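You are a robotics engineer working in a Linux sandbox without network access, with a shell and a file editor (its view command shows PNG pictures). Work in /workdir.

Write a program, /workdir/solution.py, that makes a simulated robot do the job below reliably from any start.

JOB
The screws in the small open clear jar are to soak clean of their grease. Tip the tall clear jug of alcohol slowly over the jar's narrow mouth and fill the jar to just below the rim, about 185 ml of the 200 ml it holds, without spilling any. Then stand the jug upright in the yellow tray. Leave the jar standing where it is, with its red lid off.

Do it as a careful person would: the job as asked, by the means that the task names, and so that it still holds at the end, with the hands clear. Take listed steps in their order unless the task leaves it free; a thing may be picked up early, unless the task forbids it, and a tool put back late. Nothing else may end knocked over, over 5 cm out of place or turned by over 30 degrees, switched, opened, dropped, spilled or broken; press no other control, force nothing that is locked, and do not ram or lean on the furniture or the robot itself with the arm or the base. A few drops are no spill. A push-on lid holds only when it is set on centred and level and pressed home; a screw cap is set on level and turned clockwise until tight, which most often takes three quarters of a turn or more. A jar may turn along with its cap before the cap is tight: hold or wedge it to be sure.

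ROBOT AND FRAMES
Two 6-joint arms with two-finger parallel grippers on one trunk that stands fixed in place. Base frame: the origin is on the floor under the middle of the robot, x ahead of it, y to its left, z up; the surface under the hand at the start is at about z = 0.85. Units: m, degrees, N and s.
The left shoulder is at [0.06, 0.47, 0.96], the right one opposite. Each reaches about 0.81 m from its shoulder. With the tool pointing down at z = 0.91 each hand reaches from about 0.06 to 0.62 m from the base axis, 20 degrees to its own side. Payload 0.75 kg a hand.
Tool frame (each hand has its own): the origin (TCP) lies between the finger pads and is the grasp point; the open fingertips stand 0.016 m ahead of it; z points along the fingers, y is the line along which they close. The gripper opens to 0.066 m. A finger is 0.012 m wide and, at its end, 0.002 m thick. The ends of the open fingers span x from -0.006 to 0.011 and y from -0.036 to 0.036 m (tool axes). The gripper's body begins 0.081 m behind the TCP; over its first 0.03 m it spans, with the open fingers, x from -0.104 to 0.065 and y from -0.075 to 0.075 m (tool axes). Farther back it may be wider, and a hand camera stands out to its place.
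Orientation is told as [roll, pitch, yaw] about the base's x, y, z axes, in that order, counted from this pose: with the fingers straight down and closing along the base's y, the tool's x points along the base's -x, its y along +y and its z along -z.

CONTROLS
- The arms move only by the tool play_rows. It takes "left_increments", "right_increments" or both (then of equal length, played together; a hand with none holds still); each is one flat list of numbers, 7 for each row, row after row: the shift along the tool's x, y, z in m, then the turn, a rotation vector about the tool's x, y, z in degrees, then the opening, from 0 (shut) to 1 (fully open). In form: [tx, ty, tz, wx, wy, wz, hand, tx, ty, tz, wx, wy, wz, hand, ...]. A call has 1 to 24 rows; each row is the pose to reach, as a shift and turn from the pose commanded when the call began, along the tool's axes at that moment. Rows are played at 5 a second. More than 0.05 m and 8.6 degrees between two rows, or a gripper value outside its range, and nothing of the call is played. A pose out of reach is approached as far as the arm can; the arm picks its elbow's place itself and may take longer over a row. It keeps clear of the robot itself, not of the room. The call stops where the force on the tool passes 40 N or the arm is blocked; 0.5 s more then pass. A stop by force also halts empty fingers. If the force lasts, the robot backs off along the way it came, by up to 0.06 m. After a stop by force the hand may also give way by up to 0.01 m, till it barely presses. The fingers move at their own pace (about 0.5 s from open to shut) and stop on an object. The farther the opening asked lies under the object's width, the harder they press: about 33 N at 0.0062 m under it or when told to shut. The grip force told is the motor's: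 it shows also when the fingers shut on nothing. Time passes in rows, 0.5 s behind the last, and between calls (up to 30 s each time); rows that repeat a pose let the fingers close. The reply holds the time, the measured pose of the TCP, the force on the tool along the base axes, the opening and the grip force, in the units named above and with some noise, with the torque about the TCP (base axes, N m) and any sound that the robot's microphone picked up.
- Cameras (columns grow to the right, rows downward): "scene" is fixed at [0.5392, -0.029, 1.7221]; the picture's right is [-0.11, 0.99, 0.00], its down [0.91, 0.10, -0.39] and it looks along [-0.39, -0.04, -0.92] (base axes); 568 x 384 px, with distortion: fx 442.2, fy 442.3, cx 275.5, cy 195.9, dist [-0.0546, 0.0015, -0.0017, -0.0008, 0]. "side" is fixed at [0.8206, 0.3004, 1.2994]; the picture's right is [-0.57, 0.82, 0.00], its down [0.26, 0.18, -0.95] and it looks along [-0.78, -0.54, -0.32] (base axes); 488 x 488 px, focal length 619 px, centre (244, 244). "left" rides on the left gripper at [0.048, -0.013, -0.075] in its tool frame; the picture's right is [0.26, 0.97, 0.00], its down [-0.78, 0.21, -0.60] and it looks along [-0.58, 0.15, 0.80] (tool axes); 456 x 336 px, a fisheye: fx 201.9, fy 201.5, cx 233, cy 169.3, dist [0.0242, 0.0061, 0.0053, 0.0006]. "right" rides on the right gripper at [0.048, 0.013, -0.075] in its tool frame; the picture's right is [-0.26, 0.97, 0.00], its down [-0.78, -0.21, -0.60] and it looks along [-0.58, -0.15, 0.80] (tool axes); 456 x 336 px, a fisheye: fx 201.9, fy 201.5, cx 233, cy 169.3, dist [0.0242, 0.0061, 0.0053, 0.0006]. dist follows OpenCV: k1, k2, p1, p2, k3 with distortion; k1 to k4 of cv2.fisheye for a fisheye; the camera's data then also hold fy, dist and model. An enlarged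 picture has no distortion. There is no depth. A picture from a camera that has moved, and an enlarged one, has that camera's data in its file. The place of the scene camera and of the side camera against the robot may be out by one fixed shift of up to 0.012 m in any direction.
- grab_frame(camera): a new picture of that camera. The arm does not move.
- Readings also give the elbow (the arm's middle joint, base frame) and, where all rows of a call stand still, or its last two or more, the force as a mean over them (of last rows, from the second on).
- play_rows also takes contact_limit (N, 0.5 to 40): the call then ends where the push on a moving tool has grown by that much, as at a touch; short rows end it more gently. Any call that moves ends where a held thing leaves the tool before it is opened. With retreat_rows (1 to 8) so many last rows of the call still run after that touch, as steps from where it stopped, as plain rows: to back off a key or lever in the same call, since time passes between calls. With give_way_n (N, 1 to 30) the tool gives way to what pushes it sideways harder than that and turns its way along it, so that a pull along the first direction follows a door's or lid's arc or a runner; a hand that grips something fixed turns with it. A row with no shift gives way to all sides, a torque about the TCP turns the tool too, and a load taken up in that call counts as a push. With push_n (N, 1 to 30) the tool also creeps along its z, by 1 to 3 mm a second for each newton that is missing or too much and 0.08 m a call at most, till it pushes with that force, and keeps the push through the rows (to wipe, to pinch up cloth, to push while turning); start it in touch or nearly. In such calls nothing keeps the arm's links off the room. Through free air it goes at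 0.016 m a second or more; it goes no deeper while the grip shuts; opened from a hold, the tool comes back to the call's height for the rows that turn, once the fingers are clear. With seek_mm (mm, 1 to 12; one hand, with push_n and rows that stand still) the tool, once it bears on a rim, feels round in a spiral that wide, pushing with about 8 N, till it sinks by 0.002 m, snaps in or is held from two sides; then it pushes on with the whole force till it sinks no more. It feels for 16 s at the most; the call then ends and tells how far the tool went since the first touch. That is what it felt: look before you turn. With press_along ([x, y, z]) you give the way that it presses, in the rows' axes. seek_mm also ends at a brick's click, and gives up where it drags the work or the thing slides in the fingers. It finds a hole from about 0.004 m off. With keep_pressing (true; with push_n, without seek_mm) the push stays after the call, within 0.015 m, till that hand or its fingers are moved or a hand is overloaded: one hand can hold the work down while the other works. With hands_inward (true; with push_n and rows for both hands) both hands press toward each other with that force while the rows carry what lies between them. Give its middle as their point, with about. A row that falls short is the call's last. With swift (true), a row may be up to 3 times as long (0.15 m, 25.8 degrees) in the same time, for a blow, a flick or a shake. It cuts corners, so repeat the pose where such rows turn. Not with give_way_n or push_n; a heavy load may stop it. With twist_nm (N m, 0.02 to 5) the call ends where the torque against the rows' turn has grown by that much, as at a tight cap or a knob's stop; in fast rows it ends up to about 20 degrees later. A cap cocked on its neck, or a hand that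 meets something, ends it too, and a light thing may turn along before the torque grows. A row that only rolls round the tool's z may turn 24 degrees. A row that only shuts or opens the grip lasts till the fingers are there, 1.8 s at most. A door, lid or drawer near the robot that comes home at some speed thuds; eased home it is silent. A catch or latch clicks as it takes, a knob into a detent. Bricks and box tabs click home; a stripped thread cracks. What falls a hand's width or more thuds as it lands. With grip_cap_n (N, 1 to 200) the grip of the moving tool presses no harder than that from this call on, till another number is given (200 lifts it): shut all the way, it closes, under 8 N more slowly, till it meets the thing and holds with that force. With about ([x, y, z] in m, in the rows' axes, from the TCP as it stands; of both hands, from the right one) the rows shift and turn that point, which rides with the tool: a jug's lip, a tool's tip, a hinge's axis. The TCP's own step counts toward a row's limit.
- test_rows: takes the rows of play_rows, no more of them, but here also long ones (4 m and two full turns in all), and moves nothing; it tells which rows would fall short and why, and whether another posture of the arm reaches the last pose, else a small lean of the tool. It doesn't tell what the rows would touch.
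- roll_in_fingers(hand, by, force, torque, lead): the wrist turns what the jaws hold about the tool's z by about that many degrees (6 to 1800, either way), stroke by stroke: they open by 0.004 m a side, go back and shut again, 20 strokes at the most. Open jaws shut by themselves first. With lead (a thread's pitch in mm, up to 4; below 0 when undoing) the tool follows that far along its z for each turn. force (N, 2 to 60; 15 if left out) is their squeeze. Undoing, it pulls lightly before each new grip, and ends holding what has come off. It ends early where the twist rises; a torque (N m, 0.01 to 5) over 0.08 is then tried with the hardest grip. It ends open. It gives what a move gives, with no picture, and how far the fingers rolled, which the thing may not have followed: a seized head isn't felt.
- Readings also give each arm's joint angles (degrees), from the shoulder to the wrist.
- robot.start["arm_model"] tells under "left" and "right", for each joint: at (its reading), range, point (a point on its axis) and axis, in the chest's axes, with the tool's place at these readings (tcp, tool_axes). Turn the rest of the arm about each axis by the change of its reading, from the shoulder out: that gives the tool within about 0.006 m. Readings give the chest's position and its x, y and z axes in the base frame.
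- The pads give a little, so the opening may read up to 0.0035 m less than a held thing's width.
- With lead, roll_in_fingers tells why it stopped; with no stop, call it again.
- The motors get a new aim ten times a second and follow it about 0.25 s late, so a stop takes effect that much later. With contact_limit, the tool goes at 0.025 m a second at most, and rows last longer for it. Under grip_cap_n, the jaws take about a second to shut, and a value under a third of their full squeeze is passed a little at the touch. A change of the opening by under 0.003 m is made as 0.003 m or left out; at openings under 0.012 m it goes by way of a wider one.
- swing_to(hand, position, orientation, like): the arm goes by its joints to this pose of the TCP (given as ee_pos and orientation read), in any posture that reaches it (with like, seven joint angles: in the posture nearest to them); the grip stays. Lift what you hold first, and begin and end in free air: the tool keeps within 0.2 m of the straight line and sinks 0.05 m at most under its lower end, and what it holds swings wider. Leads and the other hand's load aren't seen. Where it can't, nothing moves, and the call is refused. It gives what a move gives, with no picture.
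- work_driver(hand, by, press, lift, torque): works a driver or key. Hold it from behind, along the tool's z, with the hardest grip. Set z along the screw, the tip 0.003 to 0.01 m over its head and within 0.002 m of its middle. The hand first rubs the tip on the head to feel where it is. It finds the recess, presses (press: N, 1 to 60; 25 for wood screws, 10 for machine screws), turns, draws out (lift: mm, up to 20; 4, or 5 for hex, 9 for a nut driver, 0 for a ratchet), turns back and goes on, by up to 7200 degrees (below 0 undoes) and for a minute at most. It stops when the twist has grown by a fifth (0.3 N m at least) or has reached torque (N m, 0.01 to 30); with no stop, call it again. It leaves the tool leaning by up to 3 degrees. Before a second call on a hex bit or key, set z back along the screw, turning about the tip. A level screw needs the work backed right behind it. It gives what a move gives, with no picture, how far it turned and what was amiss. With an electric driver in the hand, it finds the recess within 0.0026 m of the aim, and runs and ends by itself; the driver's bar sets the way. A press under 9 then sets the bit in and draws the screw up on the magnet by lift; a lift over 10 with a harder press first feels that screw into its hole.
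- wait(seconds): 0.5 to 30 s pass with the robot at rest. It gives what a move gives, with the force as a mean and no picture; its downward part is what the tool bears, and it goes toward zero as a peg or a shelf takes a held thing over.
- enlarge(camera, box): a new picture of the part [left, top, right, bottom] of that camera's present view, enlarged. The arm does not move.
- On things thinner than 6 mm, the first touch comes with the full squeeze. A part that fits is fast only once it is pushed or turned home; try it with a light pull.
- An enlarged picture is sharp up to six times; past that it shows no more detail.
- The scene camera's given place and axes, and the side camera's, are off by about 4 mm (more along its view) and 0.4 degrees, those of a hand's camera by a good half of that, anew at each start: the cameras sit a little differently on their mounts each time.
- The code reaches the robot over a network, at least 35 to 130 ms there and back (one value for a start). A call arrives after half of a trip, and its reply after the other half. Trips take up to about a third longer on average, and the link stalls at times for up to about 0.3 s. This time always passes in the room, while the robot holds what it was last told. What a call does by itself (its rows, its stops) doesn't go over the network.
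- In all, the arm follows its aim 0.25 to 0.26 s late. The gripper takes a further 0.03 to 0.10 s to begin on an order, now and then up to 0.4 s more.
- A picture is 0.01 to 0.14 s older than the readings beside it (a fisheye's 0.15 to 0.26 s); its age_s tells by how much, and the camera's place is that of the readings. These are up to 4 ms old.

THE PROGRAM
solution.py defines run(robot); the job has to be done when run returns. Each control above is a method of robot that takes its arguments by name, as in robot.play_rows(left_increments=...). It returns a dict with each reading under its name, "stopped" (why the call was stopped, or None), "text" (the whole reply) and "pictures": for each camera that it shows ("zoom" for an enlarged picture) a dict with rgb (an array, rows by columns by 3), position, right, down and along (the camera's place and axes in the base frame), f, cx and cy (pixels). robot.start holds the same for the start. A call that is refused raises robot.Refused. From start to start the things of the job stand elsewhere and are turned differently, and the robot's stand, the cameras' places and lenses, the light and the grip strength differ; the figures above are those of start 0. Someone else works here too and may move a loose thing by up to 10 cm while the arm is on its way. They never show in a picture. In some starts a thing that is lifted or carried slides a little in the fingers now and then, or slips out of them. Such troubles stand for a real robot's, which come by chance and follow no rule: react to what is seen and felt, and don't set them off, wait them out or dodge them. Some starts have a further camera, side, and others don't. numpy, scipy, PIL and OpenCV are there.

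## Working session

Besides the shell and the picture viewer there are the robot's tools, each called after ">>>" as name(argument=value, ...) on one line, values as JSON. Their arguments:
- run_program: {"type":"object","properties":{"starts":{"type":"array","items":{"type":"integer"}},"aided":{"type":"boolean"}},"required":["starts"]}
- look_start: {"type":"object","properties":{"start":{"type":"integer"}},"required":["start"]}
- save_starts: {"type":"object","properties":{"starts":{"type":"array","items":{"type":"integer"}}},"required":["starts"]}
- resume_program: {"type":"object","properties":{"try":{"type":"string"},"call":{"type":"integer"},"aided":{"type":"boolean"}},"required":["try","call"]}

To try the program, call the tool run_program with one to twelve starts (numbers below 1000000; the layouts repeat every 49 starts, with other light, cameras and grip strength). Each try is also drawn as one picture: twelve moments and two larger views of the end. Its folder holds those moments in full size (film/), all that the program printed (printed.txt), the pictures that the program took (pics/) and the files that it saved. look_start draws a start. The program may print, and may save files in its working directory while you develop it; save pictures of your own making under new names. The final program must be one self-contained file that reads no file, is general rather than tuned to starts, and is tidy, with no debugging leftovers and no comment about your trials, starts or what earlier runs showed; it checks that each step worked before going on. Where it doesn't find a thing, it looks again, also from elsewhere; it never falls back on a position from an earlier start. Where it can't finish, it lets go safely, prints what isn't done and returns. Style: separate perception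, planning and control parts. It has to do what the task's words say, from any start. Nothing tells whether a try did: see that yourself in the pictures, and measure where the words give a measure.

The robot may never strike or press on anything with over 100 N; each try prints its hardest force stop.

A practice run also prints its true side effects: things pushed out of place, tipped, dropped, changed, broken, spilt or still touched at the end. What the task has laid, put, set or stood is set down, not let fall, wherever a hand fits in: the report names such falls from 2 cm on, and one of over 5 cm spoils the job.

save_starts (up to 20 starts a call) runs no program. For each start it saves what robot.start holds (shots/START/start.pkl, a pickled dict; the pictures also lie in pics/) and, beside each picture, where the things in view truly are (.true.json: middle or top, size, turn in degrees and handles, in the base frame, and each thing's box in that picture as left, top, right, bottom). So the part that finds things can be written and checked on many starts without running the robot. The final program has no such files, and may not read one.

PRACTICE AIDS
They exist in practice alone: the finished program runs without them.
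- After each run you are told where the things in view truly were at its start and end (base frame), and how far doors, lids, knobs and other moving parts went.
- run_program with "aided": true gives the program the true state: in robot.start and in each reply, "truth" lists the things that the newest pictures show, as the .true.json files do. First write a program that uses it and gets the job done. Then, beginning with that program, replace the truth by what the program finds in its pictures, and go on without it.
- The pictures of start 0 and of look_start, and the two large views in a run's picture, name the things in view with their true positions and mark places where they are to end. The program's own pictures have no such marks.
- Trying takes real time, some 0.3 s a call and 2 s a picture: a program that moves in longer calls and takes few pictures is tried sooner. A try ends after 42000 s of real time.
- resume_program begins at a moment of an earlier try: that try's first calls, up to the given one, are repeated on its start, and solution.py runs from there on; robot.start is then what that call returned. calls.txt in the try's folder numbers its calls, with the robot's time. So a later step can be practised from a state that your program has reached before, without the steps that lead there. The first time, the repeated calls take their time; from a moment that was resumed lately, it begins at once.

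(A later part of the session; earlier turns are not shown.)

```bash
cd /workdir; cat src/c_bench.py src/d_liquid.py src/e_kinematics.py
```

```text
# ================================================================ perception: the bench as a whole

CELL = 0.0025
BENCH_X, BENCH_Y = np.arange(0.12, 0.72, CELL), np.arange(-0.62, 0.62, CELL)
BENCH_SHAPE = (len(BENCH_X), len(BENCH_Y))
BENCH_CELLS = mesh(BENCH_X, BENCH_Y, [0.0])


def from_above(view, image, z):
    """An image laid out on the level plane at height z over the bench."""
    return sample(image, view.project(BENCH_CELLS + z * UP).reshape(BENCH_SHAPE + (2,)))


def disc(radius, hole=-1.0):
    s = np.arange(-round(radius / CELL), round(radius / CELL) + 1) * CELL
    r = np.hypot(*np.meshgrid(s, s))
    return ((r <= radius) & (r >= hole)).astype(np.float32)


def mean_under(image, kernel):
    return cv2.filter2D(image, -1, kernel / np.abs(kernel).sum(), borderType=cv2.BORDER_CONSTANT)


def best_cells(scores, z, count):
    return BENCH_CELLS[distinct_best(scores, BENCH_CELLS, count, 0.05)] + z * UP


def tints_against_wood(view):
    """The picture's tints, less those of the bench top, which is what most of the bench shows."""
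    tints = view.tints()
    top = (from_above(view, view.lit(), TABLE_Z) > 0.99) & (BENCH_X[:, None] > 0.27)
    return tints - np.median(from_above(view, tints, TABLE_Z)[top], 0) if top.any() else tints


def jar_candidates(view):
    """Places where the picture shows something like a thin red ring at the jar's height."""
    z = TABLE_Z + RING_HEIGHT
    thin = cv2.morphologyEx(from_above(view, view.redness(), z), cv2.MORPH_TOPHAT, np.uint8(disc(0.006)))
    return best_cells(mean_under(np.tanh(thin / 0.06), disc(RING_R + 0.002, RING_R - 0.002)), z, 3)


def jug_candidates(view):
    """Places of the jug's rim where the picture shows a light grey patch as wide as its liquid."""
    yellow, blue = np.moveaxis(tints_against_wood(view), -1, 0)
    brightness = view.rgb.mean(-1)
    light = np.clip(4 * brightness / np.percentile(brightness, 75) - 1.8, 0, 1)
    grey = np.exp(-((blue - 0.8) / 0.45) ** 2 - (yellow / 0.12) ** 2) * light
    return best_cells(mean_under(from_above(view, np.float32(grey), TABLE_Z + 0.045), disc(0.034)),
                      TABLE_Z + JUG_HEIGHT, 5)


def tray_curves(eye, tray):
    """The tray's four sides: at the rim, or at the foot where a side faces the eye. Normals point outwards."""
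    points, tangents = [], []
    for out in heading(np.arange(0.0, 360, 90)):
        along = np.cross(out, UP)
        reach, length = np.abs(out[:2]) @ TRAY_HALF, np.abs(along[:2]) @ TRAY_HALF - 0.015
        facing = apply(inverse(tray), eye) @ out > reach + 0.02
        middle = (reach - 0.003) * out - TRAY_HEIGHT * UP if facing else reach * out
        points.append(middle + np.linspace(-length, length, 20)[:, None] * along)
        tangents.append(np.tile(along, (20, 1)))
    return apply(tray, np.concatenate(points)), np.concatenate(tangents) @ tray[:3, :3].T


def yellowness(view):
    """1 where the picture is as yellow as the tray, -1 where it is not, 0 where the robot is in the way."""
    yellow, blue = np.moveaxis(tints_against_wood(view), -1, 0)
    return np.float32(np.tanh(np.minimum((yellow - 0.07) / 0.04, (0.6 - blue) / 0.2))) * view.lit()


def find_tray(view):
    """The tray's pose (origin in the middle of its rim), and the share of its outline that is seen."""
    yellow, z = yellowness(view), TABLE_Z + TRAY_HEIGHT
    layout = np.ascontiguousarray(from_above(view, yellow, z - 0.005)[::2, ::2])
    cells = BENCH_CELLS.reshape(BENCH_SHAPE + (3,))[::2, ::2] + z * UP
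    s = np.arange(-28, 29) * 2 * CELL
    lit, fits = view.lit(), []

    def evidence(uv, normals):
        inner, outer = uv - 1.5 * normals, uv + 1.5 * normals
        step = np.maximum(sample(yellow, inner), 0) - np.maximum(sample(yellow, outer), 0)
        return np.clip(step, 0, 1) * (0.3 + 0.7 * sample(lit, outer)) * view.inside(uv, 3)

    for yaw in np.arange(0.0, 180, 6):
        beyond = (np.abs(mesh(s, s, [0.0]) @ turn(UP, yaw))[:, :2] - TRAY_HALF).max(1).reshape(len(s), len(s))
        scores = mean_under(layout, np.float32(2.0 * (beyond < 0) - 1.0 * (beyond < 0.015)))
        centre = cells.reshape(-1, 3)[scores.argmax()]
        widths = np.maximum(np.array([0.006, 0.003, 0.002]) * view.pixels_per_metre(centre), 1.0)
        fits.append(fit_outline(view, pose(turn(UP, yaw), centre), lambda T: tray_curves(view.position, T), evidence,
                                widths, (0.004, 0.01, 0.05)))
    tray, seen = max(fits, key=lambda fit: fit[1].mean())
    return tray, float((seen > 0.25).mean())


def silhouette(view, place, points):
    """1 where the picture shows a standing thing that is given by points round it."""
    mask = np.zeros((view.height, view.width), np.float32)
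    return cv2.fillConvexPoly(mask, cv2.convexHull(np.int32(view.project(place + 1.1 * points))), 1.0)


def newly_yellow(before, now, jug):
    """The area of the bench that has turned yellow between two pictures of a fixed camera, and was in view before."""
    old, new = (np.uint8(from_above(before, np.float32(image), TABLE_Z + 0.02) > 0.5) for image in
                (silhouette(before, jug, JUG_POINTS) + (yellowness(before) > -0.5), yellowness(now)))
    return float((new > cv2.dilate(old, np.uint8(disc(0.008)))).sum() * CELL ** 2)


class Clutter:
    """How far each place on the bench lies from anything but bare bench top, the jug and the jar aside."""

    def __init__(self, view, jug, jar):
        yellow, blue = np.moveaxis(tints_against_wood(view), -1, 0)
        wood = np.float32((np.abs(yellow) < 0.075) & (np.abs(blue) < 0.5)) * view.lit()
        bare = np.max([wood, silhouette(view, jug, JUG_POINTS), silhouette(view, jar, JAR_POINTS)], 0)
        bare = cv2.medianBlur(np.uint8(from_above(view, bare, TABLE_Z + 0.01) > 0.5), 7)
        self.distance = cv2.distanceTransform(np.pad(bare, 1), cv2.DIST_L2, 5)[1:-1, 1:-1] * CELL

    def room(self, points):
        cells = (points[..., :2] - [BENCH_X[0], BENCH_Y[0]]) / CELL + 0.5
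        return sample(self.distance, cells[..., ::-1])


# ================================================================ perception: the liquid

JUG_DEPTH = 0.116
JUG_ML_PER_M3 = 1.06e6


def jug_bore(depth):
    """The jug's inner radius at a depth below its rim."""
    return JUG_RIM_R - JUG_WALL - JUG_TAPER * depth


def jug_volume(depth):
    """Millilitres in the upright jug when the surface lies at this depth below the rim."""
    a, b = jug_bore(depth), jug_bore(JUG_DEPTH)
    return JUG_ML_PER_M3 * np.pi * (JUG_DEPTH - depth) * (a * a + a * b + b * b) / 3


def jug_holds(tilt):
    """Millilitres that the jug holds below its lip at a tilt."""
    depth = (np.arange(100) + 0.5) / 100 * JUG_DEPTH
    r = jug_bore(depth)
    a = np.clip((jug_bore(0) - depth / np.tan(np.radians(np.asarray(tilt))[..., None])) / r, -1, 1)
    return JUG_ML_PER_M3 * JUG_DEPTH * (r * r * (np.arccos(a) - a * np.sqrt(1 - a * a))).mean(-1)


TILTS = np.arange(87.0, 20.0, -1.0)
HELD_AT_TILTS = jug_holds(TILTS)


def tilt_holding(volume):
    """The tilt at which this much liquid just reaches the lip."""
    return float(np.interp(volume, HELD_AT_TILTS, TILTS))


def jug_surface(view, jug):
    """The depth of the liquid's surface below the standing jug's rim, and how clearly its edge shows."""
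    depths = np.arange(0.025, 0.108, 0.0005)
    image = np.log(view.channels(0.8)[0] + 20)
    s = spokes(axis_of(jug), 90)
    points = origin(jug) - depths[:, None, None] * axis_of(jug) + jug_bore(depths)[:, None, None] * s
    uv, normals = trace(view, points, np.cross(s, axis_of(jug)))
    darker_inside = sample(image, uv + 1.2 * normals) - sample(image, uv - 1.2 * normals)
    scores = (np.tanh(darker_inside / 0.06) * sample(view.lit(), uv)).mean(1)
    return float(depths[scores.argmax()]), float(scores.max())


JAR_ML = 200.0
LEVEL_STEP = 0.0005
LEVELS = np.arange(0.004 - RING_HEIGHT, RING_TO_MOUTH + 1e-6, LEVEL_STEP)


def jar_bore(level):
    """The jar's inner radius at a height above its ring."""
    return np.interp(level, [-0.018, -0.002], [JAR_BODY_R - 0.002, JAR_NECK_R - 0.002])


JAR_VOLUMES = JAR_ML * np.cumsum(jar_bore(LEVELS) ** 2) / np.sum(jar_bore(LEVELS) ** 2)


def unrest(views):
    """From 0 to 1, how much each pixel changes over pictures taken one after another from the same place."""
    frames = np.array([np.log(cv2.GaussianBlur(view.rgb, (0, 0), 1.2) + 20) for view in views])
    frames -= np.median(frames - frames[0], axis=(1, 2), keepdims=True)
    spread = norm(frames.std(0))
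    slope = norm(norm(np.stack(np.gradient(frames.mean(0), axis=(0, 1)), -1)))
    change = (spread / (3 * np.median(spread) + 0.3 * slope)) ** 2
    return np.float32(change / (1 + change))


def jar_content(views, ring, expected, doubt):
    """Millilitres in the jar, and how clearly that shows, from quick pictures taken just after pouring.

    The liquid is as clear as the jar, but its surface still ripples while all else stands still.
    """
    view, up = views[0], axis_of(ring)
    moving, clear = unrest(views), np.float32(view.redness() < 0.25)
    away = unit(np.cross(up, np.cross(origin(ring) - view.position, up)))
    heights = LEVELS[0] + np.arange(-16, len(LEVELS) + 16) * LEVEL_STEP
    window, scores = np.linspace(1, 0.2, 16), 0
    for side in (1, -1):
        wall = side * jar_bore(heights)[:, None, None] * (turn(up, np.linspace(-70, 70, 57)) @ away)
        uv = view.project(origin(ring) + heights[:, None, None] * up + wall)
        weights = sample(clear, uv)
        sums = [(sample(moving, uv) * weights).mean(1), weights.mean(1) + 1e-3]
        below, above = (np.divide(*(np.convolve(s, kernel, "valid") for s in sums))
                        for kernel in (np.append(np.zeros(17), window), np.append(window[::-1], np.zeros(17))))
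        scores = scores + side * (below - above) / 2
    scores = cv2.GaussianBlur(scores, (0, 0), 2.5).ravel()
    best = (scores - 0.01 * ((JAR_VOLUMES - expected) / doubt) ** 2).argmax()
    return float(JAR_VOLUMES[best]), float(scores[best])

# ================================================================ planning: the arms

ROWS_PER_SECOND, ROWS_PER_CALL = 5, 24
PARK_JOINTS = np.radians([0, -20, 90, 0, 110, 0])
PLAN_EASE, LEAST_EASE = 10.0, 3.0
MACHINES_X = 0.71

# Balls (x, y, z, radius) in the tool frame that together enclose a hand, and the radius of a forearm.
HAND_BALLS = np.array([[0, 0.025, -0.005, 0.022], [0, -0.025, -0.005, 0.022], [0, 0.04, -0.05, 0.035],
                       [0, -0.04, -0.05, 0.035], [0, 0.045, -0.105, 0.04], [0, -0.045, -0.105, 0.04],
                       [0.055, 0, -0.085, 0.025], [-0.06, 0, -0.11, 0.035], [-0.11, 0, -0.125, 0.05],
                       [0, 0, -0.16, 0.05]])
FOREARM_R = 0.05
ARM_RADII = np.append(HAND_BALLS[:, 3], [FOREARM_R] * 4)


class Linkage:
    """Closed-form kinematics of one arm, for one pose or many.

    The joints, in radians, are waist, shoulder, elbow, forearm roll, wrist bend and wrist twist.
    """

    def __init__(self, start, name):
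        model = start["arm_model"][name]
        points = np.array(model["point"])
        self.name, self.side = name, 1 if name == "left" else -1
        self.shoulder = np.array(start["chest position"]) + points[1]
        self.upper, self.fore = norm(points[3] - points[1]), norm(points[5] - points[3])
        self.hand = norm(np.array(model["tcp"]) - points[5])
        self.camera = np.array([0.048, -0.013 * self.side, -0.075])

    def wrist(self, T):
        return origin(T) - self.hand * axis_of(T)

    def waist(self, T):
        return azimuth(self.wrist(T) - self.shoulder)

    @staticmethod
    def limbs(waist, shoulder, elbow):
        """The directions of the upper arm, the forearm and the elbow's axis."""
        out = heading(np.degrees(waist))
        upper, fore = (np.sin(a)[..., None] * out + np.cos(a)[..., None] * UP for a in (shoulder, shoulder + elbow))
        return upper, fore, np.cross(UP, out)

    def joints(self, T):
        d = self.wrist(T) - self.shoulder
        waist = np.arctan2(d[..., 1], d[..., 0])
        elbow = np.arccos(np.clip((dot(d, d) - self.upper ** 2 - self.fore ** 2) / (2 * self.upper * self.fore), -1, 1))
        shoulder = np.arccos(unit(d)[..., 2]) - np.arctan2(self.fore * np.sin(elbow),
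                                                           self.upper + self.fore * np.cos(elbow))
        _, fore, across = self.limbs(waist, shoulder, elbow)
        y, z = T[..., :3, 1], axis_of(T)
        hinge = unit(np.cross(fore, z))
        return np.stack([waist, shoulder, elbow, np.arctan2(dot(np.cross(across, hinge), fore), dot(across, hinge)),
                         np.arccos(np.clip(dot(fore, z), -1, 1)),
                         np.arctan2(dot(np.cross(hinge, y), z), dot(hinge, y))], -1)

    def tool(self, q):
        upper, fore, across = self.limbs(q[..., 0], q[..., 1], q[..., 2])
        roll, bend, twist = q[..., 3:4], q[..., 4:5], q[..., 5:6]
        hinge = np.cos(roll) * across + np.sin(roll) * np.cross(fore, across)
        z = np.cos(bend) * fore + np.sin(bend) * np.cross(hinge, fore)
        y = np.cos(twist) * hinge + np.sin(twist) * np.cross(z, hinge)
        return pose(np.stack([np.cross(y, z), y, z], -1),
                    self.shoulder + self.upper * upper + self.fore * fore + self.hand * z)

    def balls(self, T):
        """The centres of the balls that enclose hand and forearm; their radii are ARM_RADII."""
        q = self.joints(T)
        fore = self.limbs(q[..., 0], q[..., 1], q[..., 2])[1]
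        back = np.linspace(0, 0.8, 4)[:, None] * self.fore
        return np.concatenate([apply(T, HAND_BALLS[:, :3]), self.wrist(T)[..., None, :] - back * fore[..., None, :]], -2)

    def ease(self, T):
        """How far a pose stays inside the arm's reach and short of the machines, in degrees or units of 2 mm.

        An arm that is almost straight counts as out of reach: there its own friction reads as a large force.
        """
        waist, shoulder, elbow, roll, bend, twist = np.moveaxis(np.degrees(self.joints(T)), -1, 0)
        front = (apply(T, HAND_BALLS[:, :3])[..., 0] + HAND_BALLS[:, 3]).max(-1)
        return np.min([1.5 * (elbow - 32), 150 - elbow, 2 * (69 - shoulder), shoulder + 50, 124 - bend, bend - 8,
                       160 - abs(roll), 165 - abs(twist), 130 - abs(waist), 500 * (MACHINES_X + 0.02 - front)], 0)

    def by_joints(self, A, B, count=40):
        """The way from one pose to another with all joints moving evenly."""
        return self.tool(np.linspace(self.joints(A), self.joints(B), count))

    def drawn_back(self, T, degrees):
        """A pose raised by swinging the wrist up about the shoulder, which needs no more reach."""
        d = self.wrist(T) - self.shoulder
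        return shifted(T, turn(np.cross(d, UP), degrees) @ d - d)


def ball_gap(a, radii_a, b, radii_b):
    """The least gap between two sets of balls."""
    return (norm(a[..., :, None, :] - b[..., None, :, :]) - radii_a[:, None] - radii_b).min((-1, -2))
```

```bash
cd /workdir; cat src/f_plan.py src/g_arm.py
```

```text
# ================================================================ planning: holding and carrying the jug

YAWS = np.arange(-180.0, 180.0, 10.0)
FINGERS_CLEAR = 0.026
JUG_HULL = np.vstack([cylinder_points([(-0.5 * JUG_HEIGHT, JUG_RIM_R), (-JUG_HEIGHT, JUG_FOOT_R)]), -JUG_HEIGHT * UP])
JUG_BALLS, JUG_BALL_RADII = np.outer([-0.02, -0.06, -0.10], UP), np.full(3, 0.045)


def jar_gap(jug, jar):
    """The gap between the jug and the jar whose ring is centred at jar."""
    p = apply(inverse(jug), JAR_POINTS + jar)
    beside = norm(p[..., :2]) - JUG_RIM_R - JUG_TAPER * p[..., 2]
    beyond = np.maximum(p[..., 2], -JUG_HEIGHT - p[..., 2])
    outside = np.hypot(np.maximum(beside, 0), np.maximum(beyond, 0))
    return (outside + np.minimum(np.maximum(beside, beyond), 0)).min(-1)


class Grip:
    """How an arm holds the jug: held is the jug's pose in the tool frame, up is the vertical as that arm reads it."""

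    def __init__(self, links, held, up=UP):
        self.links, self.held, self.up = links, held, up

    @classmethod
    def pinch(cls, links, lean, surface=0.054, up=UP):
        """A pinch on the wall as deep as it stays dry, with the jug on the side that the hand's camera sees best.

        Leaning the fingers along the wall gains reach, but holds less steadily.
        """
        depth = float(np.clip(surface - 0.020, 0.018, 0.034 - 0.0003 * lean))
        x, y = links.side * np.array([0, 1.0, 0]), links.side * np.array([1.0, 0, 0])
        R = turn([0, 1, 0], -np.degrees(JUG_TAPER)) @ np.column_stack([x, y, -UP]) @ turn([0, 1, 0], -lean)
        radius = JUG_RIM_R - JUG_WALL / 2 - JUG_TAPER * depth
        pads = 0.004 + 0.4 * depth * np.tan(np.radians(lean))
        return cls(links, inverse(pose(R, [-radius, 0, -depth] - pads * x)), up)

    def skewed(self, skew):
        """The same hold, with the lip this far round the rim from the point opposite the fingers."""
        opposite = azimuth(self.links.side * self.held[1, :3])
        return Grip(self.links, self.held @ pose(turn(UP, opposite + skew), np.zeros(3)), self.up)

    def depth(self):
        """How far below the rim the fingers hold."""
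        return float(-origin(inverse(self.held))[2])

    def tool(self, jug):
        return jug @ inverse(self.held)

    def ease(self, jug):
        return self.links.ease(self.tool(jug))

    def balls(self, jug):
        """Centres and radii of balls that enclose the arm and the jug."""
        return (np.concatenate([self.links.balls(self.tool(jug)), apply(jug, JUG_BALLS)], -2),
                np.append(ARM_RADII, JUG_BALL_RADII))

    def stand(self, places):
        """For each place of its rim's centre, the standing jug's pose that this grip reaches best, and the ease."""
        places = np.atleast_2d(places)
        jugs = pose(turn_onto(UP, self.up) @ turn(UP, YAWS), places[:, None])
        tools = self.tool(jugs)
        ease = np.minimum(self.links.ease(tools), self.links.ease(shifted(tools, (self.depth() + FINGERS_CLEAR) * UP)))
        best = (np.minimum(ease, 25) - np.abs(self.links.joints(tools)[..., 5])).argmax(1)
        return jugs[np.arange(len(places)), best], ease[np.arange(len(places)), best]

    def stance(self, jug):
        """The wrist's place with the jug's yaw, tilt and roll."""
        angles = Rotation.from_matrix(turn_onto(self.up, UP) @ jug[:3, :3]).as_euler("ZYX", degrees=True)
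        return np.append(self.links.wrist(self.tool(jug)), angles)

    def jug_at(self, stances):
        R = Rotation.from_euler("ZYX", stances[..., 3:].reshape(-1, 3), degrees=True).as_matrix()
        R = turn_onto(UP, self.up) @ R.reshape(stances.shape[:-1] + (3, 3)) @ self.held[:3, :3].T
        return pose(R, stances[..., :3] + self.links.hand * R[..., :, 2]) @ self.held


def reaching_pinch(links, lean, surface, jug):
    """The pinch on a standing jug with the least lean, from a given one on, that is within reach; or None."""
    for more in (0, 4, 8, 12):
        grip = Grip.pinch(links, lean + more, surface)
        if links.ease(shifted(grip.tool(jug), np.outer([0, grip.depth() + FINGERS_CLEAR], UP))).min() > 2:
            return grip
    return None


def plan_carry(grip, start, goal, jar, headroom, other_arm):
    """Tool poses that take the held jug between two poses clear of the bench, the jar and the other arm, or None.

    headroom(jugs) tells how much lower the jug could safely be. The way is a cubic curve, improved by random trials,
    that keeps the jug as low and as upright as it can: that is where a slip does least harm.
    """
    a, b = grip.stance(start), grip.stance(goal)
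    twists = np.degrees([grip.links.joints(grip.tool(jug))[5] for jug in (start, goal)])
    expected = wrapped(grip.links.waist(grip.tool(goal)) - grip.links.waist(grip.tool(start))) - twists[1] + twists[0]
    b[3] = a[3] + expected + wrapped(b[3] - a[3] - expected)

    def along(inner, samples):
        s = np.linspace(0, 1, samples)[:, None]
        return grip.jug_at((1 - s) ** 3 * a + 3 * s * (1 - s) * (np.hstack([1 - s, s]) @ inner) + s ** 3 * b)

    def short_of(values, wanted, slack):
        """By how much each way falls below what is wanted, or below what its ends allow."""
        return np.maximum(min(wanted, values[0, 0] - slack, values[0, -1] - slack) - values.min(1), 0)

    random, count, best = np.random.default_rng(0), 160, np.linspace(a, b, 4)[1:3]
    for spread in (1.0, 1.0, 0.5, 0.3, 0.15):
        sizes = np.linspace(0, spread, count)[:, None, None] * np.append([0.16] * 3, 0.7 * np.abs(b - a)[3:])
        inner = best + random.uniform(-1, 1, (count, 2, 6)) * sizes
        inner[..., 3:] = np.clip(inner[..., 3:], np.minimum(a, b)[3:], np.maximum(a, b)[3:])
        jugs = along(inner, 25)
        ease = grip.ease(jugs)
        faults = (short_of(ease, LEAST_EASE, 0.5) / 500 + short_of(headroom(jugs), 0.0, 0.001) +
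                  short_of(jar_gap(jugs, jar), 0.03, 0.002) +
                  short_of(ball_gap(*grip.balls(jugs), other_arm, ARM_RADII), 0.03, 0.005))
        feet = apply(jugs, -JUG_HEIGHT * UP)
        harm = feet[:, 1:, 2] - TABLE_Z + 0.001 * angle_between(axis_of(jugs[:, 1:]), grip.up)
        steps = np.diff(feet, axis=1)
        cost = ((norm(steps) * (1 + 25 * harm)).sum(1) + 2 * norm(np.diff(steps, axis=1)).sum(1) +
                0.02 * short_of(ease, 2 * PLAN_EASE, 0.0) + 100 * faults)
        best, fault = inner[cost.argmin()], faults[cost.argmin()]
    return grip.tool(along(best, 80)) if fault < 0.003 else None


# ================================================================ planning: the pour

STAGE_TILT, LAST_TILT = 28.0, 82.0
STAGE_FOOT_Z = TABLE_Z + JAR_HEIGHT + 0.022
WALL_CLEARANCE = 0.003
AIM_AFTER_BRIM, AIM_AHEAD = [2.0, 7.0], [0.001, -0.003]
APPROACH, LINE_UP = (10.0, 0.022), ((8.0, 0.008), (6.5, 0.0))
ONSET_RATE, ONSET_TILT, TIP_RATE = 10.0, 3.0, 4.4
CUT_OFF = eased(4)
CUT_OFF_TILT, CUT_OFF_RISE = 11.0, 0.004
FLOW_PER_SQUARE_DEGREE, CLING_TILT = 1.2, 1.8
SKEW_COSTS = {0: 0.0, 20: 0.1, -20: 0.1, 35: 0.35, -35: 0.35, 50: 0.8, -50: 0.8}


def pouring_pose(ring, yaw, tilt, brim, raised=0.0):
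    """The jug at a tilt over the jar, its wall just clear of the jar's rim.

    brim is the tilt at which the liquid first reaches the lip. The first thin flow clings to the wall and runs
    back along it, a full flow leaps forward, so the lip starts beyond the mouth's middle and then draws back.
    """
    up, tilt = axis_of(ring), np.asarray(tilt, float)
    ahead = np.interp(tilt - brim, AIM_AFTER_BRIM, AIM_AHEAD)
    slope = np.radians(90 - tilt) - JUG_TAPER
    height = RING_TO_MOUTH + (JAR_NECK_R + ahead) * np.tan(slope) + WALL_CLEARANCE / np.cos(slope) + raised
    lip = origin(ring) + ahead[..., None] * (heading(yaw) @ turn_onto(UP, up).T) + height[..., None] * up
    return jug_pose(lip, yaw, tilt, up)


def portion_tilts(start, brim, peak):
    """The jug's tilt in each row of one portion: up to the peak, or as far as one call gets, and back.

    A mere trickle breaks up into spray, so the flow is started and cut off promptly and kept steady in between.
    """
    flowing = np.clip(brim + ONSET_TILT, start, peak)
    times = np.cumsum([0, (flowing - start) / ONSET_RATE, (peak - flowing) / TIP_RATE])
    duration = min(times[-1], (ROWS_PER_CALL - len(CUT_OFF)) / ROWS_PER_SECOND)
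    rows = max(2, round(duration * ROWS_PER_SECOND))
    tilts = np.interp(np.linspace(0, duration, rows + 1)[1:], times, [start, flowing, peak])
    return np.append(tilts, tilts[-1] - CUT_OFF_TILT * CUT_OFF)


def poured(volume, tilts):
    """Millilitres that leave the jug along rows of tilts: its lip is a weir, with the head given by the tilt."""
    left, steps = volume, 4
    for tilt in np.interp(np.arange(0.5 / steps, len(tilts) - 1, 1 / steps), np.arange(len(tilts)), tilts):
        head = max(tilt - tilt_holding(left), CLING_TILT)
        left -= FLOW_PER_SQUARE_DEGREE * (head ** 2 - CLING_TILT ** 2) / (steps * ROWS_PER_SECOND)
    return volume - left


def plan_portion(ring, yaw, volume, start, wanted):
    """The jug's pose in each row of a portion of so many millilitres."""
    brim = tilt_holding(volume)
    low, high = max(start, brim), LAST_TILT + 4
    for _ in range(12):
        peak = (low + high) / 2
        tilts = portion_tilts(start, brim, peak)
        low, high = (peak, high) if poured(volume, [start, *tilts]) < wanted else (low, peak)
    back = np.append(np.zeros(len(tilts) - len(CUT_OFF)), CUT_OFF)
    return pouring_pose(ring, yaw, tilts, brim + (tilts - brim) * back, CUT_OFF_RISE * back)


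def approach_pose(ring, yaw, brim):
    """The jug over the jar, not yet pouring, with room for what is not yet known precisely."""
    short, raised = APPROACH
    return pouring_pose(ring, yaw, brim - short, brim, raised)


def stage_pose(grip, jar, yaw):
    """Where the slightly tipped jug waits: above the jar's height and as near to the jar as the arm reaches."""
    lip = jar - 0.03 * heading(yaw)
    lip[2] = STAGE_FOOT_Z + JUG_HEIGHT * np.cos(np.radians(STAGE_TILT))
    inwards = heading(azimuth(grip.links.shoulder - jar))
    jugs = jug_pose(lip + np.arange(0, 0.2, 0.01)[:, None] * inwards, yaw, STAGE_TILT, grip.up)
    return jugs[np.minimum(grip.ease(jugs), PLAN_EASE + 4).argmax()]


def watching_poses(links, jar, yaw):
    """Tool poses, each with a cost, from which the other hand sees the jar's neck and the jug from the side.

    The hand is upside down, so that its camera lies low, and looks through the gap between its open fingers.
    """
    bearing, distance, pitch = mesh([-130, -115, -100, -85, -70, -55, 55, 70, 85, 100, 115, 130],
                                    [0.23, 0.27, 0.31, 0.35, 0.39], [10, 18, 26]).T
    back = np.cos(np.radians(16)) * heading(yaw + bearing) + np.sin(np.radians(16)) * UP
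    eyes = jar + 0.015 * UP + distance[:, None] * back
    sight = unit(jar + 0.015 * UP - 0.03 * heading(yaw) - eyes) @ turn(UP, -8 * links.side).T
    y = unit(np.cross(UP, sight))
    z = (turn(y, pitch) @ sight[:, :, None])[..., 0]
    R = np.stack([np.cross(y, z), y, z], -1)
    cost = 0.4 * ((np.abs(bearing) - 90) / 30) ** 2 + 4 * (distance - 0.23) + 0.015 * (pitch - 10)
    return pose(R, eyes - R @ links.camera), cost


def plan_watch(links, grip, jugs, jar, yaw):
    """The best pose for the watching hand while the jug goes through these poses, with its cost; or None."""
    poses, cost = watching_poses(links, jar, yaw)
    balls, radii = grip.balls(jugs)
    eyes = apply(poses, links.camera)
    sight = np.linspace(jar + 0.01 * UP, eyes, 12, axis=1)
    hand = len(HAND_BALLS)
    usable = ((links.ease(poses) >= PLAN_EASE) &
              (ball_gap(links.balls(poses)[:, None], ARM_RADII, balls, radii).min(1) > 0.035) &
              (ball_gap(sight[:, None], np.zeros(12), balls[:, :hand], radii[:hand]).min(1) > 0.005))
    for i in sorted(np.flatnonzero(usable), key=lambda i: cost[i]):
        way = links.balls(links.by_joints(links.tool(PARK_JOINTS), poses[i], 14))
        if ball_gap(way, ARM_RADII, balls[0], radii).min() > 0.03 and (way[..., 2] - ARM_RADII).min() > TABLE_Z + 0.09:
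            return poses[i], cost[i]
    return None


class PourPlan:
    def __init__(self, cost, yaw, skew, stage, watch):
        self.cost, self.yaw, self.skew, self.stage, self.watch = cost, yaw, skew, stage, watch


def plan_pour(grip, watcher, jar, brim, room, least_ease, failed_yaws=()):
    """The best direction in which to pour with this grip, or None. room(points) tells how free the bench is."""
    ring, tilts = standing(jar, grip.up), np.linspace(brim - LINE_UP[-1][0], LAST_TILT, 8)
    jugs = np.array([[approach_pose(ring, yaw, brim), *pouring_pose(ring, yaw, tilts, brim)] for yaw in YAWS])
    costs = []
    for skew, skew_cost in SKEW_COSTS.items():
        tools = grip.skewed(skew).tool(jugs)
        ease = grip.links.ease(tools).min(1)
        joint_steps = np.degrees(np.abs(np.diff(grip.links.joints(tools[:, 1:]), axis=1))).max((1, 2))
        costs.append(np.where(ease >= least_ease, skew_cost + 0.06 * np.maximum(20 - ease, 0), np.inf) +
                     0.25 * np.maximum(joint_steps / (tilts[1] - tilts[0]) - 1.3, 0) ** 2)
    crowded = np.maximum(1 - room(apply(jugs[:, 1], [JUG_FOOT_R, 0, -JUG_HEIGHT])) / 0.035, 0)
    failures = sum(np.abs(wrapped(YAWS - failed)) < 15 for failed in failed_yaws)
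    skews, costs = np.array(list(SKEW_COSTS))[np.argmin(costs, 0)], np.min(costs, 0) + 1.2 * crowded + 2 * failures
    best = None
    for i in np.argsort(costs):
        if costs[i] < (best.cost if best else np.inf):
            skewed = grip.skewed(skews[i])
            stage = stage_pose(skewed, jar, YAWS[i])
            watch = plan_watch(watcher, skewed, np.array([stage, *jugs[i, ::2]]), jar, YAWS[i])
            if watch and (best is None or costs[i] + watch[1] < best.cost):
                best = PourPlan(costs[i] + watch[1], YAWS[i], skews[i], stage, watch[0])
    return best


# ================================================================ planning: which hand does what

TAKING_COSTS = {0: 0.0, 10: 0.1, 20: 0.3, 30: 1.0, 38: 4.0}
POURING_COSTS = {0: 0.0, 10: 0.2, 20: 1.4}
STEADY_LEAN, RELAY_COST = 22, 1.3
LOW_LIFT, HIGH_LIFT = 0.022, 0.052


class Bench:
    """Where things stand: the centres of the jug's rim and the jar's ring, the tray's pose and the clutter."""

    def __init__(self, jug, jar, tray, clutter, overview):
        self.jug, self.jar, self.tray, self.clutter, self.overview = jug, jar, tray, clutter, overview

    def in_tray(self, place, margin):
        """Whether the jug, standing at a place, keeps this far from the tray's sides."""
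        return bool((np.abs(apply(inverse(self.tray), place)[:2]) < TRAY_HALF - JUG_FOOT_R - margin).all())

    def headroom(self, jugs):
        """How much lower the carried jug could be: it may pass low over bare bench top, higher over the rest."""
        points = apply(jugs, JUG_HULL)
        beside_tray = (np.abs((points - origin(self.tray)) @ self.tray[:3, :2]) - TRAY_HALF).max(-1)
        lift = np.interp(np.minimum(self.clutter.room(points), beside_tray), [0.012, 0.03], [HIGH_LIFT, LOW_LIFT])
        return (points[..., 2] - TABLE_Z - lift).min(-1)

    def free_spots(self):
        """Places (of the jug's rim) on bare bench top where the jug may be stood for a while, each with a cost."""
        spots = mesh(np.arange(0.32, 0.58, 0.015), np.arange(-0.45, 0.46, 0.015), [TABLE_Z + JUG_HEIGHT])
        room = np.minimum(self.clutter.room(spots), norm((spots - self.jar)[:, :2]) - JAR_BODY_R - 0.015)
        free = room > JUG_FOOT_R + 0.016
        return spots[free], 30 * np.maximum(0.072 - room[free], 0)


def tray_spots(tray):
    """Places (of the jug's rim) for the jug standing in the tray, each with a cost."""
    shifts = mesh(np.linspace(-0.04, 0.04, 9), [-0.01, 0, 0.01], [JUG_HEIGHT + TRAY_FLOOR - TRAY_HEIGHT])
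    return apply(tray, shifts), 4 * np.abs(shifts[:, 0]) + 30 * np.abs(shifts[:, 1])


def strain(ease):
    """What it costs to take or stand the jug with so little ease."""
    return np.where(ease >= LEAST_EASE, 0.02 * np.maximum(20 - ease, 0) + 0.4 * np.maximum(PLAN_EASE - ease, 0), np.inf)


def best_stand(grip, spots, costs):
    """The jug's pose at the cheapest spot that the grip reaches, or None."""
    if not len(spots):
        return None
    jugs, ease = grip.stand(spots)
    costs = costs + strain(ease)
    return jugs[costs.argmin()] if np.isfinite(costs.min()) else None


class Leg:
    """One trip of the jug in one hand: whether it pours on the way, and whether it ends in the tray.

    If it does not, spot_costs tells how good each of the bench's free spots is for the legs that follow.
    """

    def __init__(self, cost, name, lean, pours, to_tray, spot_costs):
        self.cost, self.name, self.lean = cost, name, lean
        self.pours, self.to_tray, self.spot_costs = pours, to_tray, spot_costs


def plan_leg(linkages, bench, brim, filled, failures):
    """The first leg of the cheapest way to finish the job, handing the jug over on the bench if need be; or None.

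    failures counts, for a hand with its lean, how often taking or pouring went wrong before.
    """
    spots, spot_costs = bench.free_spots()
    places = np.vstack([bench.jug, spots])
    spot_costs = np.append(np.inf, spot_costs + RELAY_COST)
    in_tray, tray_costs = tray_spots(bench.tray)
    choices, taking, leaving, placing, pouring = [], [], [], [], []
    for links, other in (linkages, linkages[::-1]):
        for lean in TAKING_COSTS:
            grip, lifted, plan = Grip.pinch(links, lean), Grip.pinch(links, min(lean, STEADY_LEAN)), None
            choices.append((links.name, lean))
            taking.append(strain(grip.stand(places)[1]) + TAKING_COSTS[lean] + 0.7 * failures["take", links.name, lean])
            leaving.append(strain(lifted.stand(places)[1]))
            placing.append((tray_costs + strain(lifted.stand(in_tray)[1])).min())
            if lean in POURING_COSTS and not filled:
                plan = plan_pour(grip, other, bench.jar, brim, bench.clutter.room, LEAST_EASE + 4)
            pouring.append(plan.cost + POURING_COSTS[lean] + 2 * failures["pour", links.name, lean] if plan else np.inf)

    def with_relays(direct):
        """The least cost of going on from each hold, at once or by way of spots, and that from each spot."""
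        onward = direct
        for _ in range(3):
            from_spot = spot_costs + (taking + onward[:, None]).min(0)
            onward = np.minimum(direct, (leaving + from_spot).min(1))
        return onward, from_spot[1:]

    ending, to_finish = with_relays(np.array(placing))
    onward, to_pour = (ending, to_finish) if filled else with_relays(pouring + ending)
    costs = np.array(taking)[:, 0] + onward
    i = costs.argmin()
    if not np.isfinite(costs[i]):
        return None
    pours = pouring[i] + ending[i] <= onward[i]
    last = filled or pours
    return Leg(costs[i], *choices[i], pours, last and placing[i] <= ending[i], to_finish if last else to_pour)
# ================================================================ control: one arm

TOOL_DOWN = np.diag([-1.0, 1.0, -1.0])

# How far each joint trails its command under load (sag) and friction (play); both grow with the wrist's reach.
JOINT_SAG, SAG_PER_METRE = np.radians([[0, 1.3, -0.75, 0, 0, 0], [0, -4.8, 1.7, 0, 0, 0]])
JOINT_PLAY, PLAY_PER_METRE = np.radians([[0.2, 0.37, 0.42, 0.35, 0.33, 0.33], [0, 1.75, 0, 0, 0, 0]])


class Setback(Exception):
    """A step did not work out; the job is taken up again from a fresh look at the bench."""


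class Stop(Setback):
    """A move ended early because of the force on the tool."""


class Slip(Setback):
    """The jug slid in the fingers or left them."""


def stretches(path, speed, rate):
    """Cuts a dense path into eased runs of rows, one for each call; speed and rate of turn are peak values."""
    distance, angle = separation(path[:-1], path[1:])
    times = np.append(0, np.cumsum(np.maximum(distance / speed, angle / rate) + 1e-9))
    rows = np.pi / 2 * ROWS_PER_SECOND * times[-1]
    calls = int(rows // ROWS_PER_CALL) + 1
    for call in range(calls):
        wanted = (call + eased(max(2, int(rows / calls) + 1))) / calls * times[-1]
        places = np.minimum(np.interp(wanted, times, np.arange(len(path))), len(path) - 1 - 1e-6)
        yield [blend(path[int(i)], path[int(i) + 1], [i % 1])[0] for i in places]


def take_picture(robot, camera):
    return View(robot.grab_frame(camera=camera)["pictures"][camera])


def enlarge(robot, camera, view, point, reach):
    """An enlarged picture of what lies round a point, for a camera that has not moved since it took view."""
    return View(robot.enlarge(camera=camera, box=view.box_around(point, reach))["pictures"]["zoom"])


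class Arm:
    """Moves one arm along tool poses, leading each joint by what its friction and load hold back."""

    def __init__(self, robot, name):
        self.robot, self.name = robot, name
        self.links = Linkage(robot.start, name)
        self.opening, self.stopped = 1.0, False
        self.take_reading(robot.start)
        self.mount = inverse(View(robot.start["pictures"][name]).pose()) @ self.pose
        self.command, self.sag = self.pose, JOINT_SAG

    def take_reading(self, reply):
        R = Rotation.from_euler("xyz", reply[self.name + "_orientation"], degrees=True).as_matrix()
        self.pose = pose(R @ TOOL_DOWN, reply[self.name + "_ee_pos"])
        self.gap = reply[self.name + "_finger_gap"]

    def look(self):
        view = take_picture(self.robot, self.name)
        self.pose = view.pose() @ self.mount
        return view

    def play(self, commands):
        """Sends one command a row."""
        steps = inverse(self.command) @ np.array(commands)
        rows = np.column_stack([origin(steps), Rotation.from_matrix(steps[:, :3, :3]).as_rotvec(degrees=True),
                                np.full(len(steps), self.opening)])
        try:
            reply = self.robot.play_rows(**{self.name + "_increments": rows.ravel().tolist()})
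        except self.robot.Refused as refusal:
            raise Setback(f"a move of the {self.name} arm was refused ({refusal})") from None
        self.take_reading(reply)
        self.stopped = bool(reply["stopped"])
        if self.stopped:
            self.command = self.pose
            raise Stop(f"the {self.name} arm was stopped ({reply['stopped']})")
        self.command = commands[-1]

    def drag(self, T):
        """Each joint's sag and play at a tool pose."""
        reach = norm((self.links.wrist(T) - self.links.shoulder)[:2])
        return self.sag + reach * SAG_PER_METRE, JOINT_PLAY + reach * PLAY_PER_METRE

    def lead(self, poses):
        """The commands under which the tool should pass through these poses, and each joint's last sense."""
        held = self.links.joints(self.pose)
        offset = self.links.joints(self.command) - held
        commands, sense = [], np.zeros(6)
        for T in poses:
            wanted, (sag, play) = self.links.joints(T), self.drag(T)
            moving = np.abs(wanted - held) > np.radians(0.06)
            sense = np.where(moving, np.sign(wanted - held), sense)
            aim = np.where(sense != 0, sag + sense * play, offset)
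            offset = offset + np.clip(aim - offset, -np.radians(1.5), np.radians(1.5))
            held = np.where(moving, wanted, held)
            commands.append(self.links.tool(held + offset))
        return commands, sense

    def follow(self, poses, in_free_air=True):
        """Plays one pose a row; in free air, it learns each joint's sag from how far it trails its command."""
        before = self.links.joints(self.pose)
        commands, sense = self.lead(poses)
        self.play(commands)
        if in_free_air:
            now, (sag, play) = self.links.joints(self.pose), self.drag(self.pose)
            lag = self.links.joints(self.command) - now - sag
            slid = (np.abs(now - before) > np.radians(0.15)) & (sense != 0)
            self.sag = self.sag + 0.7 * (lag - np.where(slid, sense * play, np.clip(lag, -play, play)))

    def glide(self, path, speed, rate):
        for poses in stretches(path, speed, rate):
            self.follow(poses)

    def move(self, T, speed=0.08, rate=20.0):
        self.glide(np.array([self.pose, T]), speed, rate)

    def swing(self, T):
        self.glide(self.links.by_joints(self.pose, T), 0.17, 32.0)

    def recover(self):
        """After a stop far out, raises the shoulder and then bends the elbow: singly, they read as less force."""
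        if self.stopped and np.degrees(self.links.joints(self.pose)[2]) < 45:
            for shoulder, elbow in ((-11, -2), (1, 10)):
                change = np.outer(np.linspace(0, 1, 20), np.radians([0, shoulder, elbow, 0, 0, 0]))
                wrists = self.links.wrist(self.links.tool(self.links.joints(self.pose) + change))
                self.glide(pose(self.pose[:3, :3], origin(self.pose) + wrists - wrists[0]), 0.05, 20.0)

    def park(self):
        self.recover()
        parked = self.links.tool(PARK_JOINTS)
        if separation(self.pose, parked)[0] > 0.04:
            self.swing(parked)

    def set_opening(self, *openings):
        for self.opening in openings:
            self.play([self.command] * 3)
```

```bash
cd /workdir; cat src/h_survey.py src/i_carry.py
```

```text
# ================================================================ control: looking over the bench

JAR_FOUND, JUG_FOUND, TRAY_FOUND = 0.6, 0.5, 0.6
LOOKOUTS = np.radians([[-30, -10, 70, 0, 115, -30], [-60, 10, 50, 0, 115, -60]])


def find_jar(view, closer):
    """The centre of the jar's ring, or None. closer(point, reach) gives an enlarged picture."""
    fits = [fit_ring(view, standing(place), 0.008, *view.doubt()) for place in jar_candidates(view)]
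    for ring, share in sorted(fits, key=lambda fit: -fit[1])[:2]:
        if share > 0.3:
            ring, share = fit_ring(closer(origin(ring), 0.06), ring, 0.006, *view.doubt())
            if share > JAR_FOUND:
                return view.at_height(origin(ring), TABLE_Z + RING_HEIGHT)
    return None


def find_jug(view, closer, hints):
    """The centre of the standing jug's rim, or None. hints are places where it was last stood."""
    fits = [fit_jug(view, standing(place), 0.025, *view.doubt()) for place in [*hints, *jug_candidates(view)]]
    for jug, quality in sorted(fits, key=lambda fit: -fit[1])[:3]:
        if quality > 0.3:
            jug = standing(view.at_height(origin(jug), TABLE_Z + JUG_HEIGHT))
            jug, quality = fit_jug(closer(origin(jug) - 0.05 * UP, 0.09), jug, 0.012, *view.doubt())
            if quality > JUG_FOUND:
                return view.at_height(origin(jug), TABLE_Z + JUG_HEIGHT)
    return None


def viewpoints(robot, arms):
    """Names cameras one after another: the fixed ones, then those on the hands, each brought over the bench."""
    yield "scene"
    if "side" in robot.start["pictures"]:
        yield "side"
    for arm in arms:
        mirror = np.array([arm.links.side, 1, 1, 1, 1, arm.links.side])
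        for joints in LOOKOUTS:
            arm.swing(arm.links.tool(joints * mirror))
            yield arm.name
        arm.park()


def survey(robot, arms, hints):
    """Finds the jug, the jar and the tray with the arms out of the way."""
    for arm in arms:
        arm.park()
    jug = jar = tray = overview = None
    for camera in viewpoints(robot, arms):
        view = take_picture(robot, camera)
        overview = overview or view

        def closer(point, reach):
            return enlarge(robot, camera, view, point, reach)

        jar = find_jar(view, closer) if jar is None else jar
        jug = find_jug(view, closer, hints) if jug is None else jug
        if tray is None:
            tray, share = find_tray(view)
            tray = tray if share > TRAY_FOUND else None
        missing = [name for name, found in (("jug", jug), ("jar", jar), ("tray", tray)) if found is None]
        if not missing:
            for arm in arms:
                arm.park()
            return Bench(jug, jar, tray, Clutter(overview, jug, jar), overview)
    raise Setback("no camera shows the " + " or the ".join(missing))
# ================================================================ control: the jug in a hand

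OPEN, HALF_SHUT, SHUT = 0.7, 0.3, 0.0
STANDING_FIT, HELD_FIT = 0.45, 0.36
LEAST_GAP, LEAST_DEPTH = 0.001, 0.013


class Carrier:
    """One arm picking up, carrying and setting down the jug.

    An arm's readings are a little off, so it works in its own frame: offset takes the bench's places there.
    """

    def __init__(self, arm, other, bench):
        self.arm, self.other, self.bench = arm, other, bench
        self.grip, self.quality, self.pinched, self.round_wall = None, 1.0, False, False
        self.offset, self.up_at_zero_waist = np.zeros(3), UP

    def holding(self):
        return self.pinched and self.arm.gap > LEAST_GAP

    def lost(self):
        return self.pinched and not self.holding()

    def jug(self):
        return self.arm.pose @ self.grip.held

    def up_at(self, tool):
        """The vertical as the arm reads it near a tool pose: its errors turn with the waist."""
        return turn(UP, self.arm.links.waist(tool)) @ self.up_at_zero_waist

    def headroom(self, jugs):
        return self.bench.headroom(shifted(jugs, -self.offset))

    def hovering(self, jug):
        """The jug's pose straight above another, as low as it may be carried there."""
        return shifted(jug, -self.headroom(jug) * UP)

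    def sight_standing(self, jug, reach, lean):
        view = self.arm.look()
        jug, quality = fit_jug(view, jug, reach, reach, lean)
        if quality < STANDING_FIT:
            raise Setback("the jug is not where it stood")
        return view, jug

    def reach_for(self, lean):
        """Brings the open fingers above the jug's wall; returns its pose and two sightings of the level in it."""
        arm, links = self.arm, self.arm.links
        self.grip = Grip.pinch(links, lean)
        jug = self.grip.stand(self.bench.jug)[0][0]
        arm.opening = OPEN
        arm.swing(links.drawn_back(self.grip.tool(jug), 13))
        view, jug = self.sight_standing(jug, 0.035, 0.1)
        surfaces = [jug_surface(view, jug)]
        self.grip = reaching_pinch(links, lean, surfaces[0][0], jug)
        if self.grip is None:
            raise Setback("the jug is out of reach")
        arm.move(shifted(self.grip.tool(jug), (self.grip.depth() + FINGERS_CLEAR) * axis_of(jug)))
        view, jug = self.sight_standing(jug, 0.012, 0.05)
        surfaces.append(jug_surface(view, jug))
        self.grip.up, self.offset = axis_of(jug), origin(jug) - self.bench.jug
        self.up_at_zero_waist = turn(UP, -links.waist(arm.pose)) @ axis_of(jug)
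        return jug, surfaces

    def pinch(self, jug):
        """Lowers the fingers round the standing jug's wall and closes them."""
        self.round_wall = True
        for _ in range(3):
            self.arm.move(self.grip.tool(jug), 0.05)
            _, jug = self.sight_standing(jug, 0.006, 0.02)
            if separation(self.arm.pose, self.grip.tool(jug))[0] < 0.003:
                break
        self.grip = Grip(self.arm.links, inverse(self.arm.pose) @ jug, self.grip.up)
        self.arm.set_opening(HALF_SHUT, SHUT)
        self.pinched = True
        self.check_hold()

    def rise(self):
        """Lifts the jug till it is high enough to be carried."""
        for _ in range(3):
            if self.headroom(self.jug()) > -0.003:
                break
            self.arm.move(self.grip.tool(self.hovering(self.jug())), 0.04)
            self.track()

    def pick_up(self, jug):
        self.pinch(jug)
        self.rise()
        self.check_hold()

    def track(self):
        """Takes note of how the jug sits in the fingers, and returns the picture that shows it."""
        if not self.holding():
            raise Slip("the jug is no longer in the fingers")
        view = self.arm.look()
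        jug, quality = refine_jug(view, [self.jug()])
        if quality < self.quality - 0.05:
            jug, quality = search_held_jug(view, self.jug(), origin(self.arm.pose))
        if quality > HELD_FIT:
            self.grip.held, self.quality = inverse(self.arm.pose) @ jug, quality
        return view

    def check_hold(self):
        view = self.track()
        if self.grip.depth() < LEAST_DEPTH:
            raise Slip("the jug has slid too far in the fingers")
        return view

    def carry(self, goal, checked=True):
        """Takes the jug to a pose, looking at it after each stretch; after a slide, the way is planned anew."""
        for _ in range(5):
            held = self.grip.held
            path = plan_carry(self.grip, self.jug(), goal, self.bench.jar + self.offset, self.headroom,
                              self.other.links.balls(self.other.pose))
            if path is None:
                raise Setback("there is no free way for the jug")
            for poses in stretches(path, 0.11, 22.0):
                self.arm.follow(poses)
                self.check_hold() if checked else self.track()
                if separation(held, self.grip.held)[0] > 0.008:
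                    break
            if separation(self.arm.pose, path[-1])[0] < 0.02:
                return
            self.rise()
        raise Setback("the jug does not get to its place")

    def standing_at(self, spots, costs):
        """The jug's pose, in this arm's frame, at the best of the bench's spots that it reaches."""
        jug = best_stand(self.grip, spots + self.offset, costs)
        if jug is None:
            raise Setback("there is no place for the jug within reach")
        self.grip.up = self.up_at(self.grip.tool(jug))
        return pose(turn_onto(axis_of(jug), self.grip.up) @ jug[:3, :3], origin(jug))

    def to_spot(self, costs=None, checked=True):
        """Carries the jug over a free spot of the bench, by default a near one."""
        spots, crowding = self.bench.free_spots()
        if costs is None:
            costs = crowding + 8 * norm(spots + self.offset - origin(self.jug()))
        jug = self.standing_at(spots, costs)
        self.carry(self.hovering(jug), checked)
        return jug

    def tray_moved(self):
        """Looks whether the tray has been moved, and takes its new place if that shows well enough."""
        view = take_picture(self.arm.robot, "scene")
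        if newly_yellow(self.bench.overview, view, self.bench.jug) < 0.0008:
            return False
        self.bench.overview = view
        self.bench.tray, share = find_tray(view)
        if share < 0.8:
            raise Setback("the tray is not where it stood")
        return True

    def to_tray(self):
        """Carries the jug over the tray."""
        self.tray_moved()
        for _ in range(3):
            jug = self.standing_at(*tray_spots(self.bench.tray))
            self.carry(self.hovering(jug), checked=False)
            if not self.tray_moved():
                return jug
        raise Setback("the tray does not stay in its place")

    def lower(self, up):
        """Lowers the jug in small steps till the arm trails because the jug stands."""
        arm, start, step = self.arm, self.arm.pose, 0.005
        for depth in np.arange(step, 0.06, step):
            before, aim = arm.pose, shifted(start, -depth * up)
            try:
                arm.follow(blend(shifted(aim, step * up), aim, np.arange(1, 4) / 3), in_free_air=False)
            except Stop:
                if depth < 0.012:
                    raise
                arm.move(before, 0.03)
                return
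            trail, progress = (origin(arm.pose) - origin(aim)) @ up, (origin(before) - origin(arm.pose)) @ up
            if trail > 1.2 * step and progress < step / 2:
                return
        raise Setback("the jug does not come to stand")

    def set_down(self, jug):
        """Stands the jug from above a standing pose, lets go and returns its place on the bench."""
        self.arm.move(self.grip.tool(shifted(jug, 0.016 * axis_of(jug))), 0.05)
        self.track()
        self.lower(axis_of(jug))
        place = origin(self.jug()) - self.offset
        self.let_go()
        return place

    def let_go(self):
        """Opens the fingers, unless the jug has left them, and draws them up out of the jug."""
        arm = self.arm
        if self.holding():
            arm.set_opening(0.15, OPEN)
        self.pinched = False
        arm.move(shifted(arm.pose, (self.grip.depth() + FINGERS_CLEAR) * self.grip.up), 0.05)
        self.round_wall = False
        arm.move(arm.links.drawn_back(arm.pose, 8), 0.12)
```

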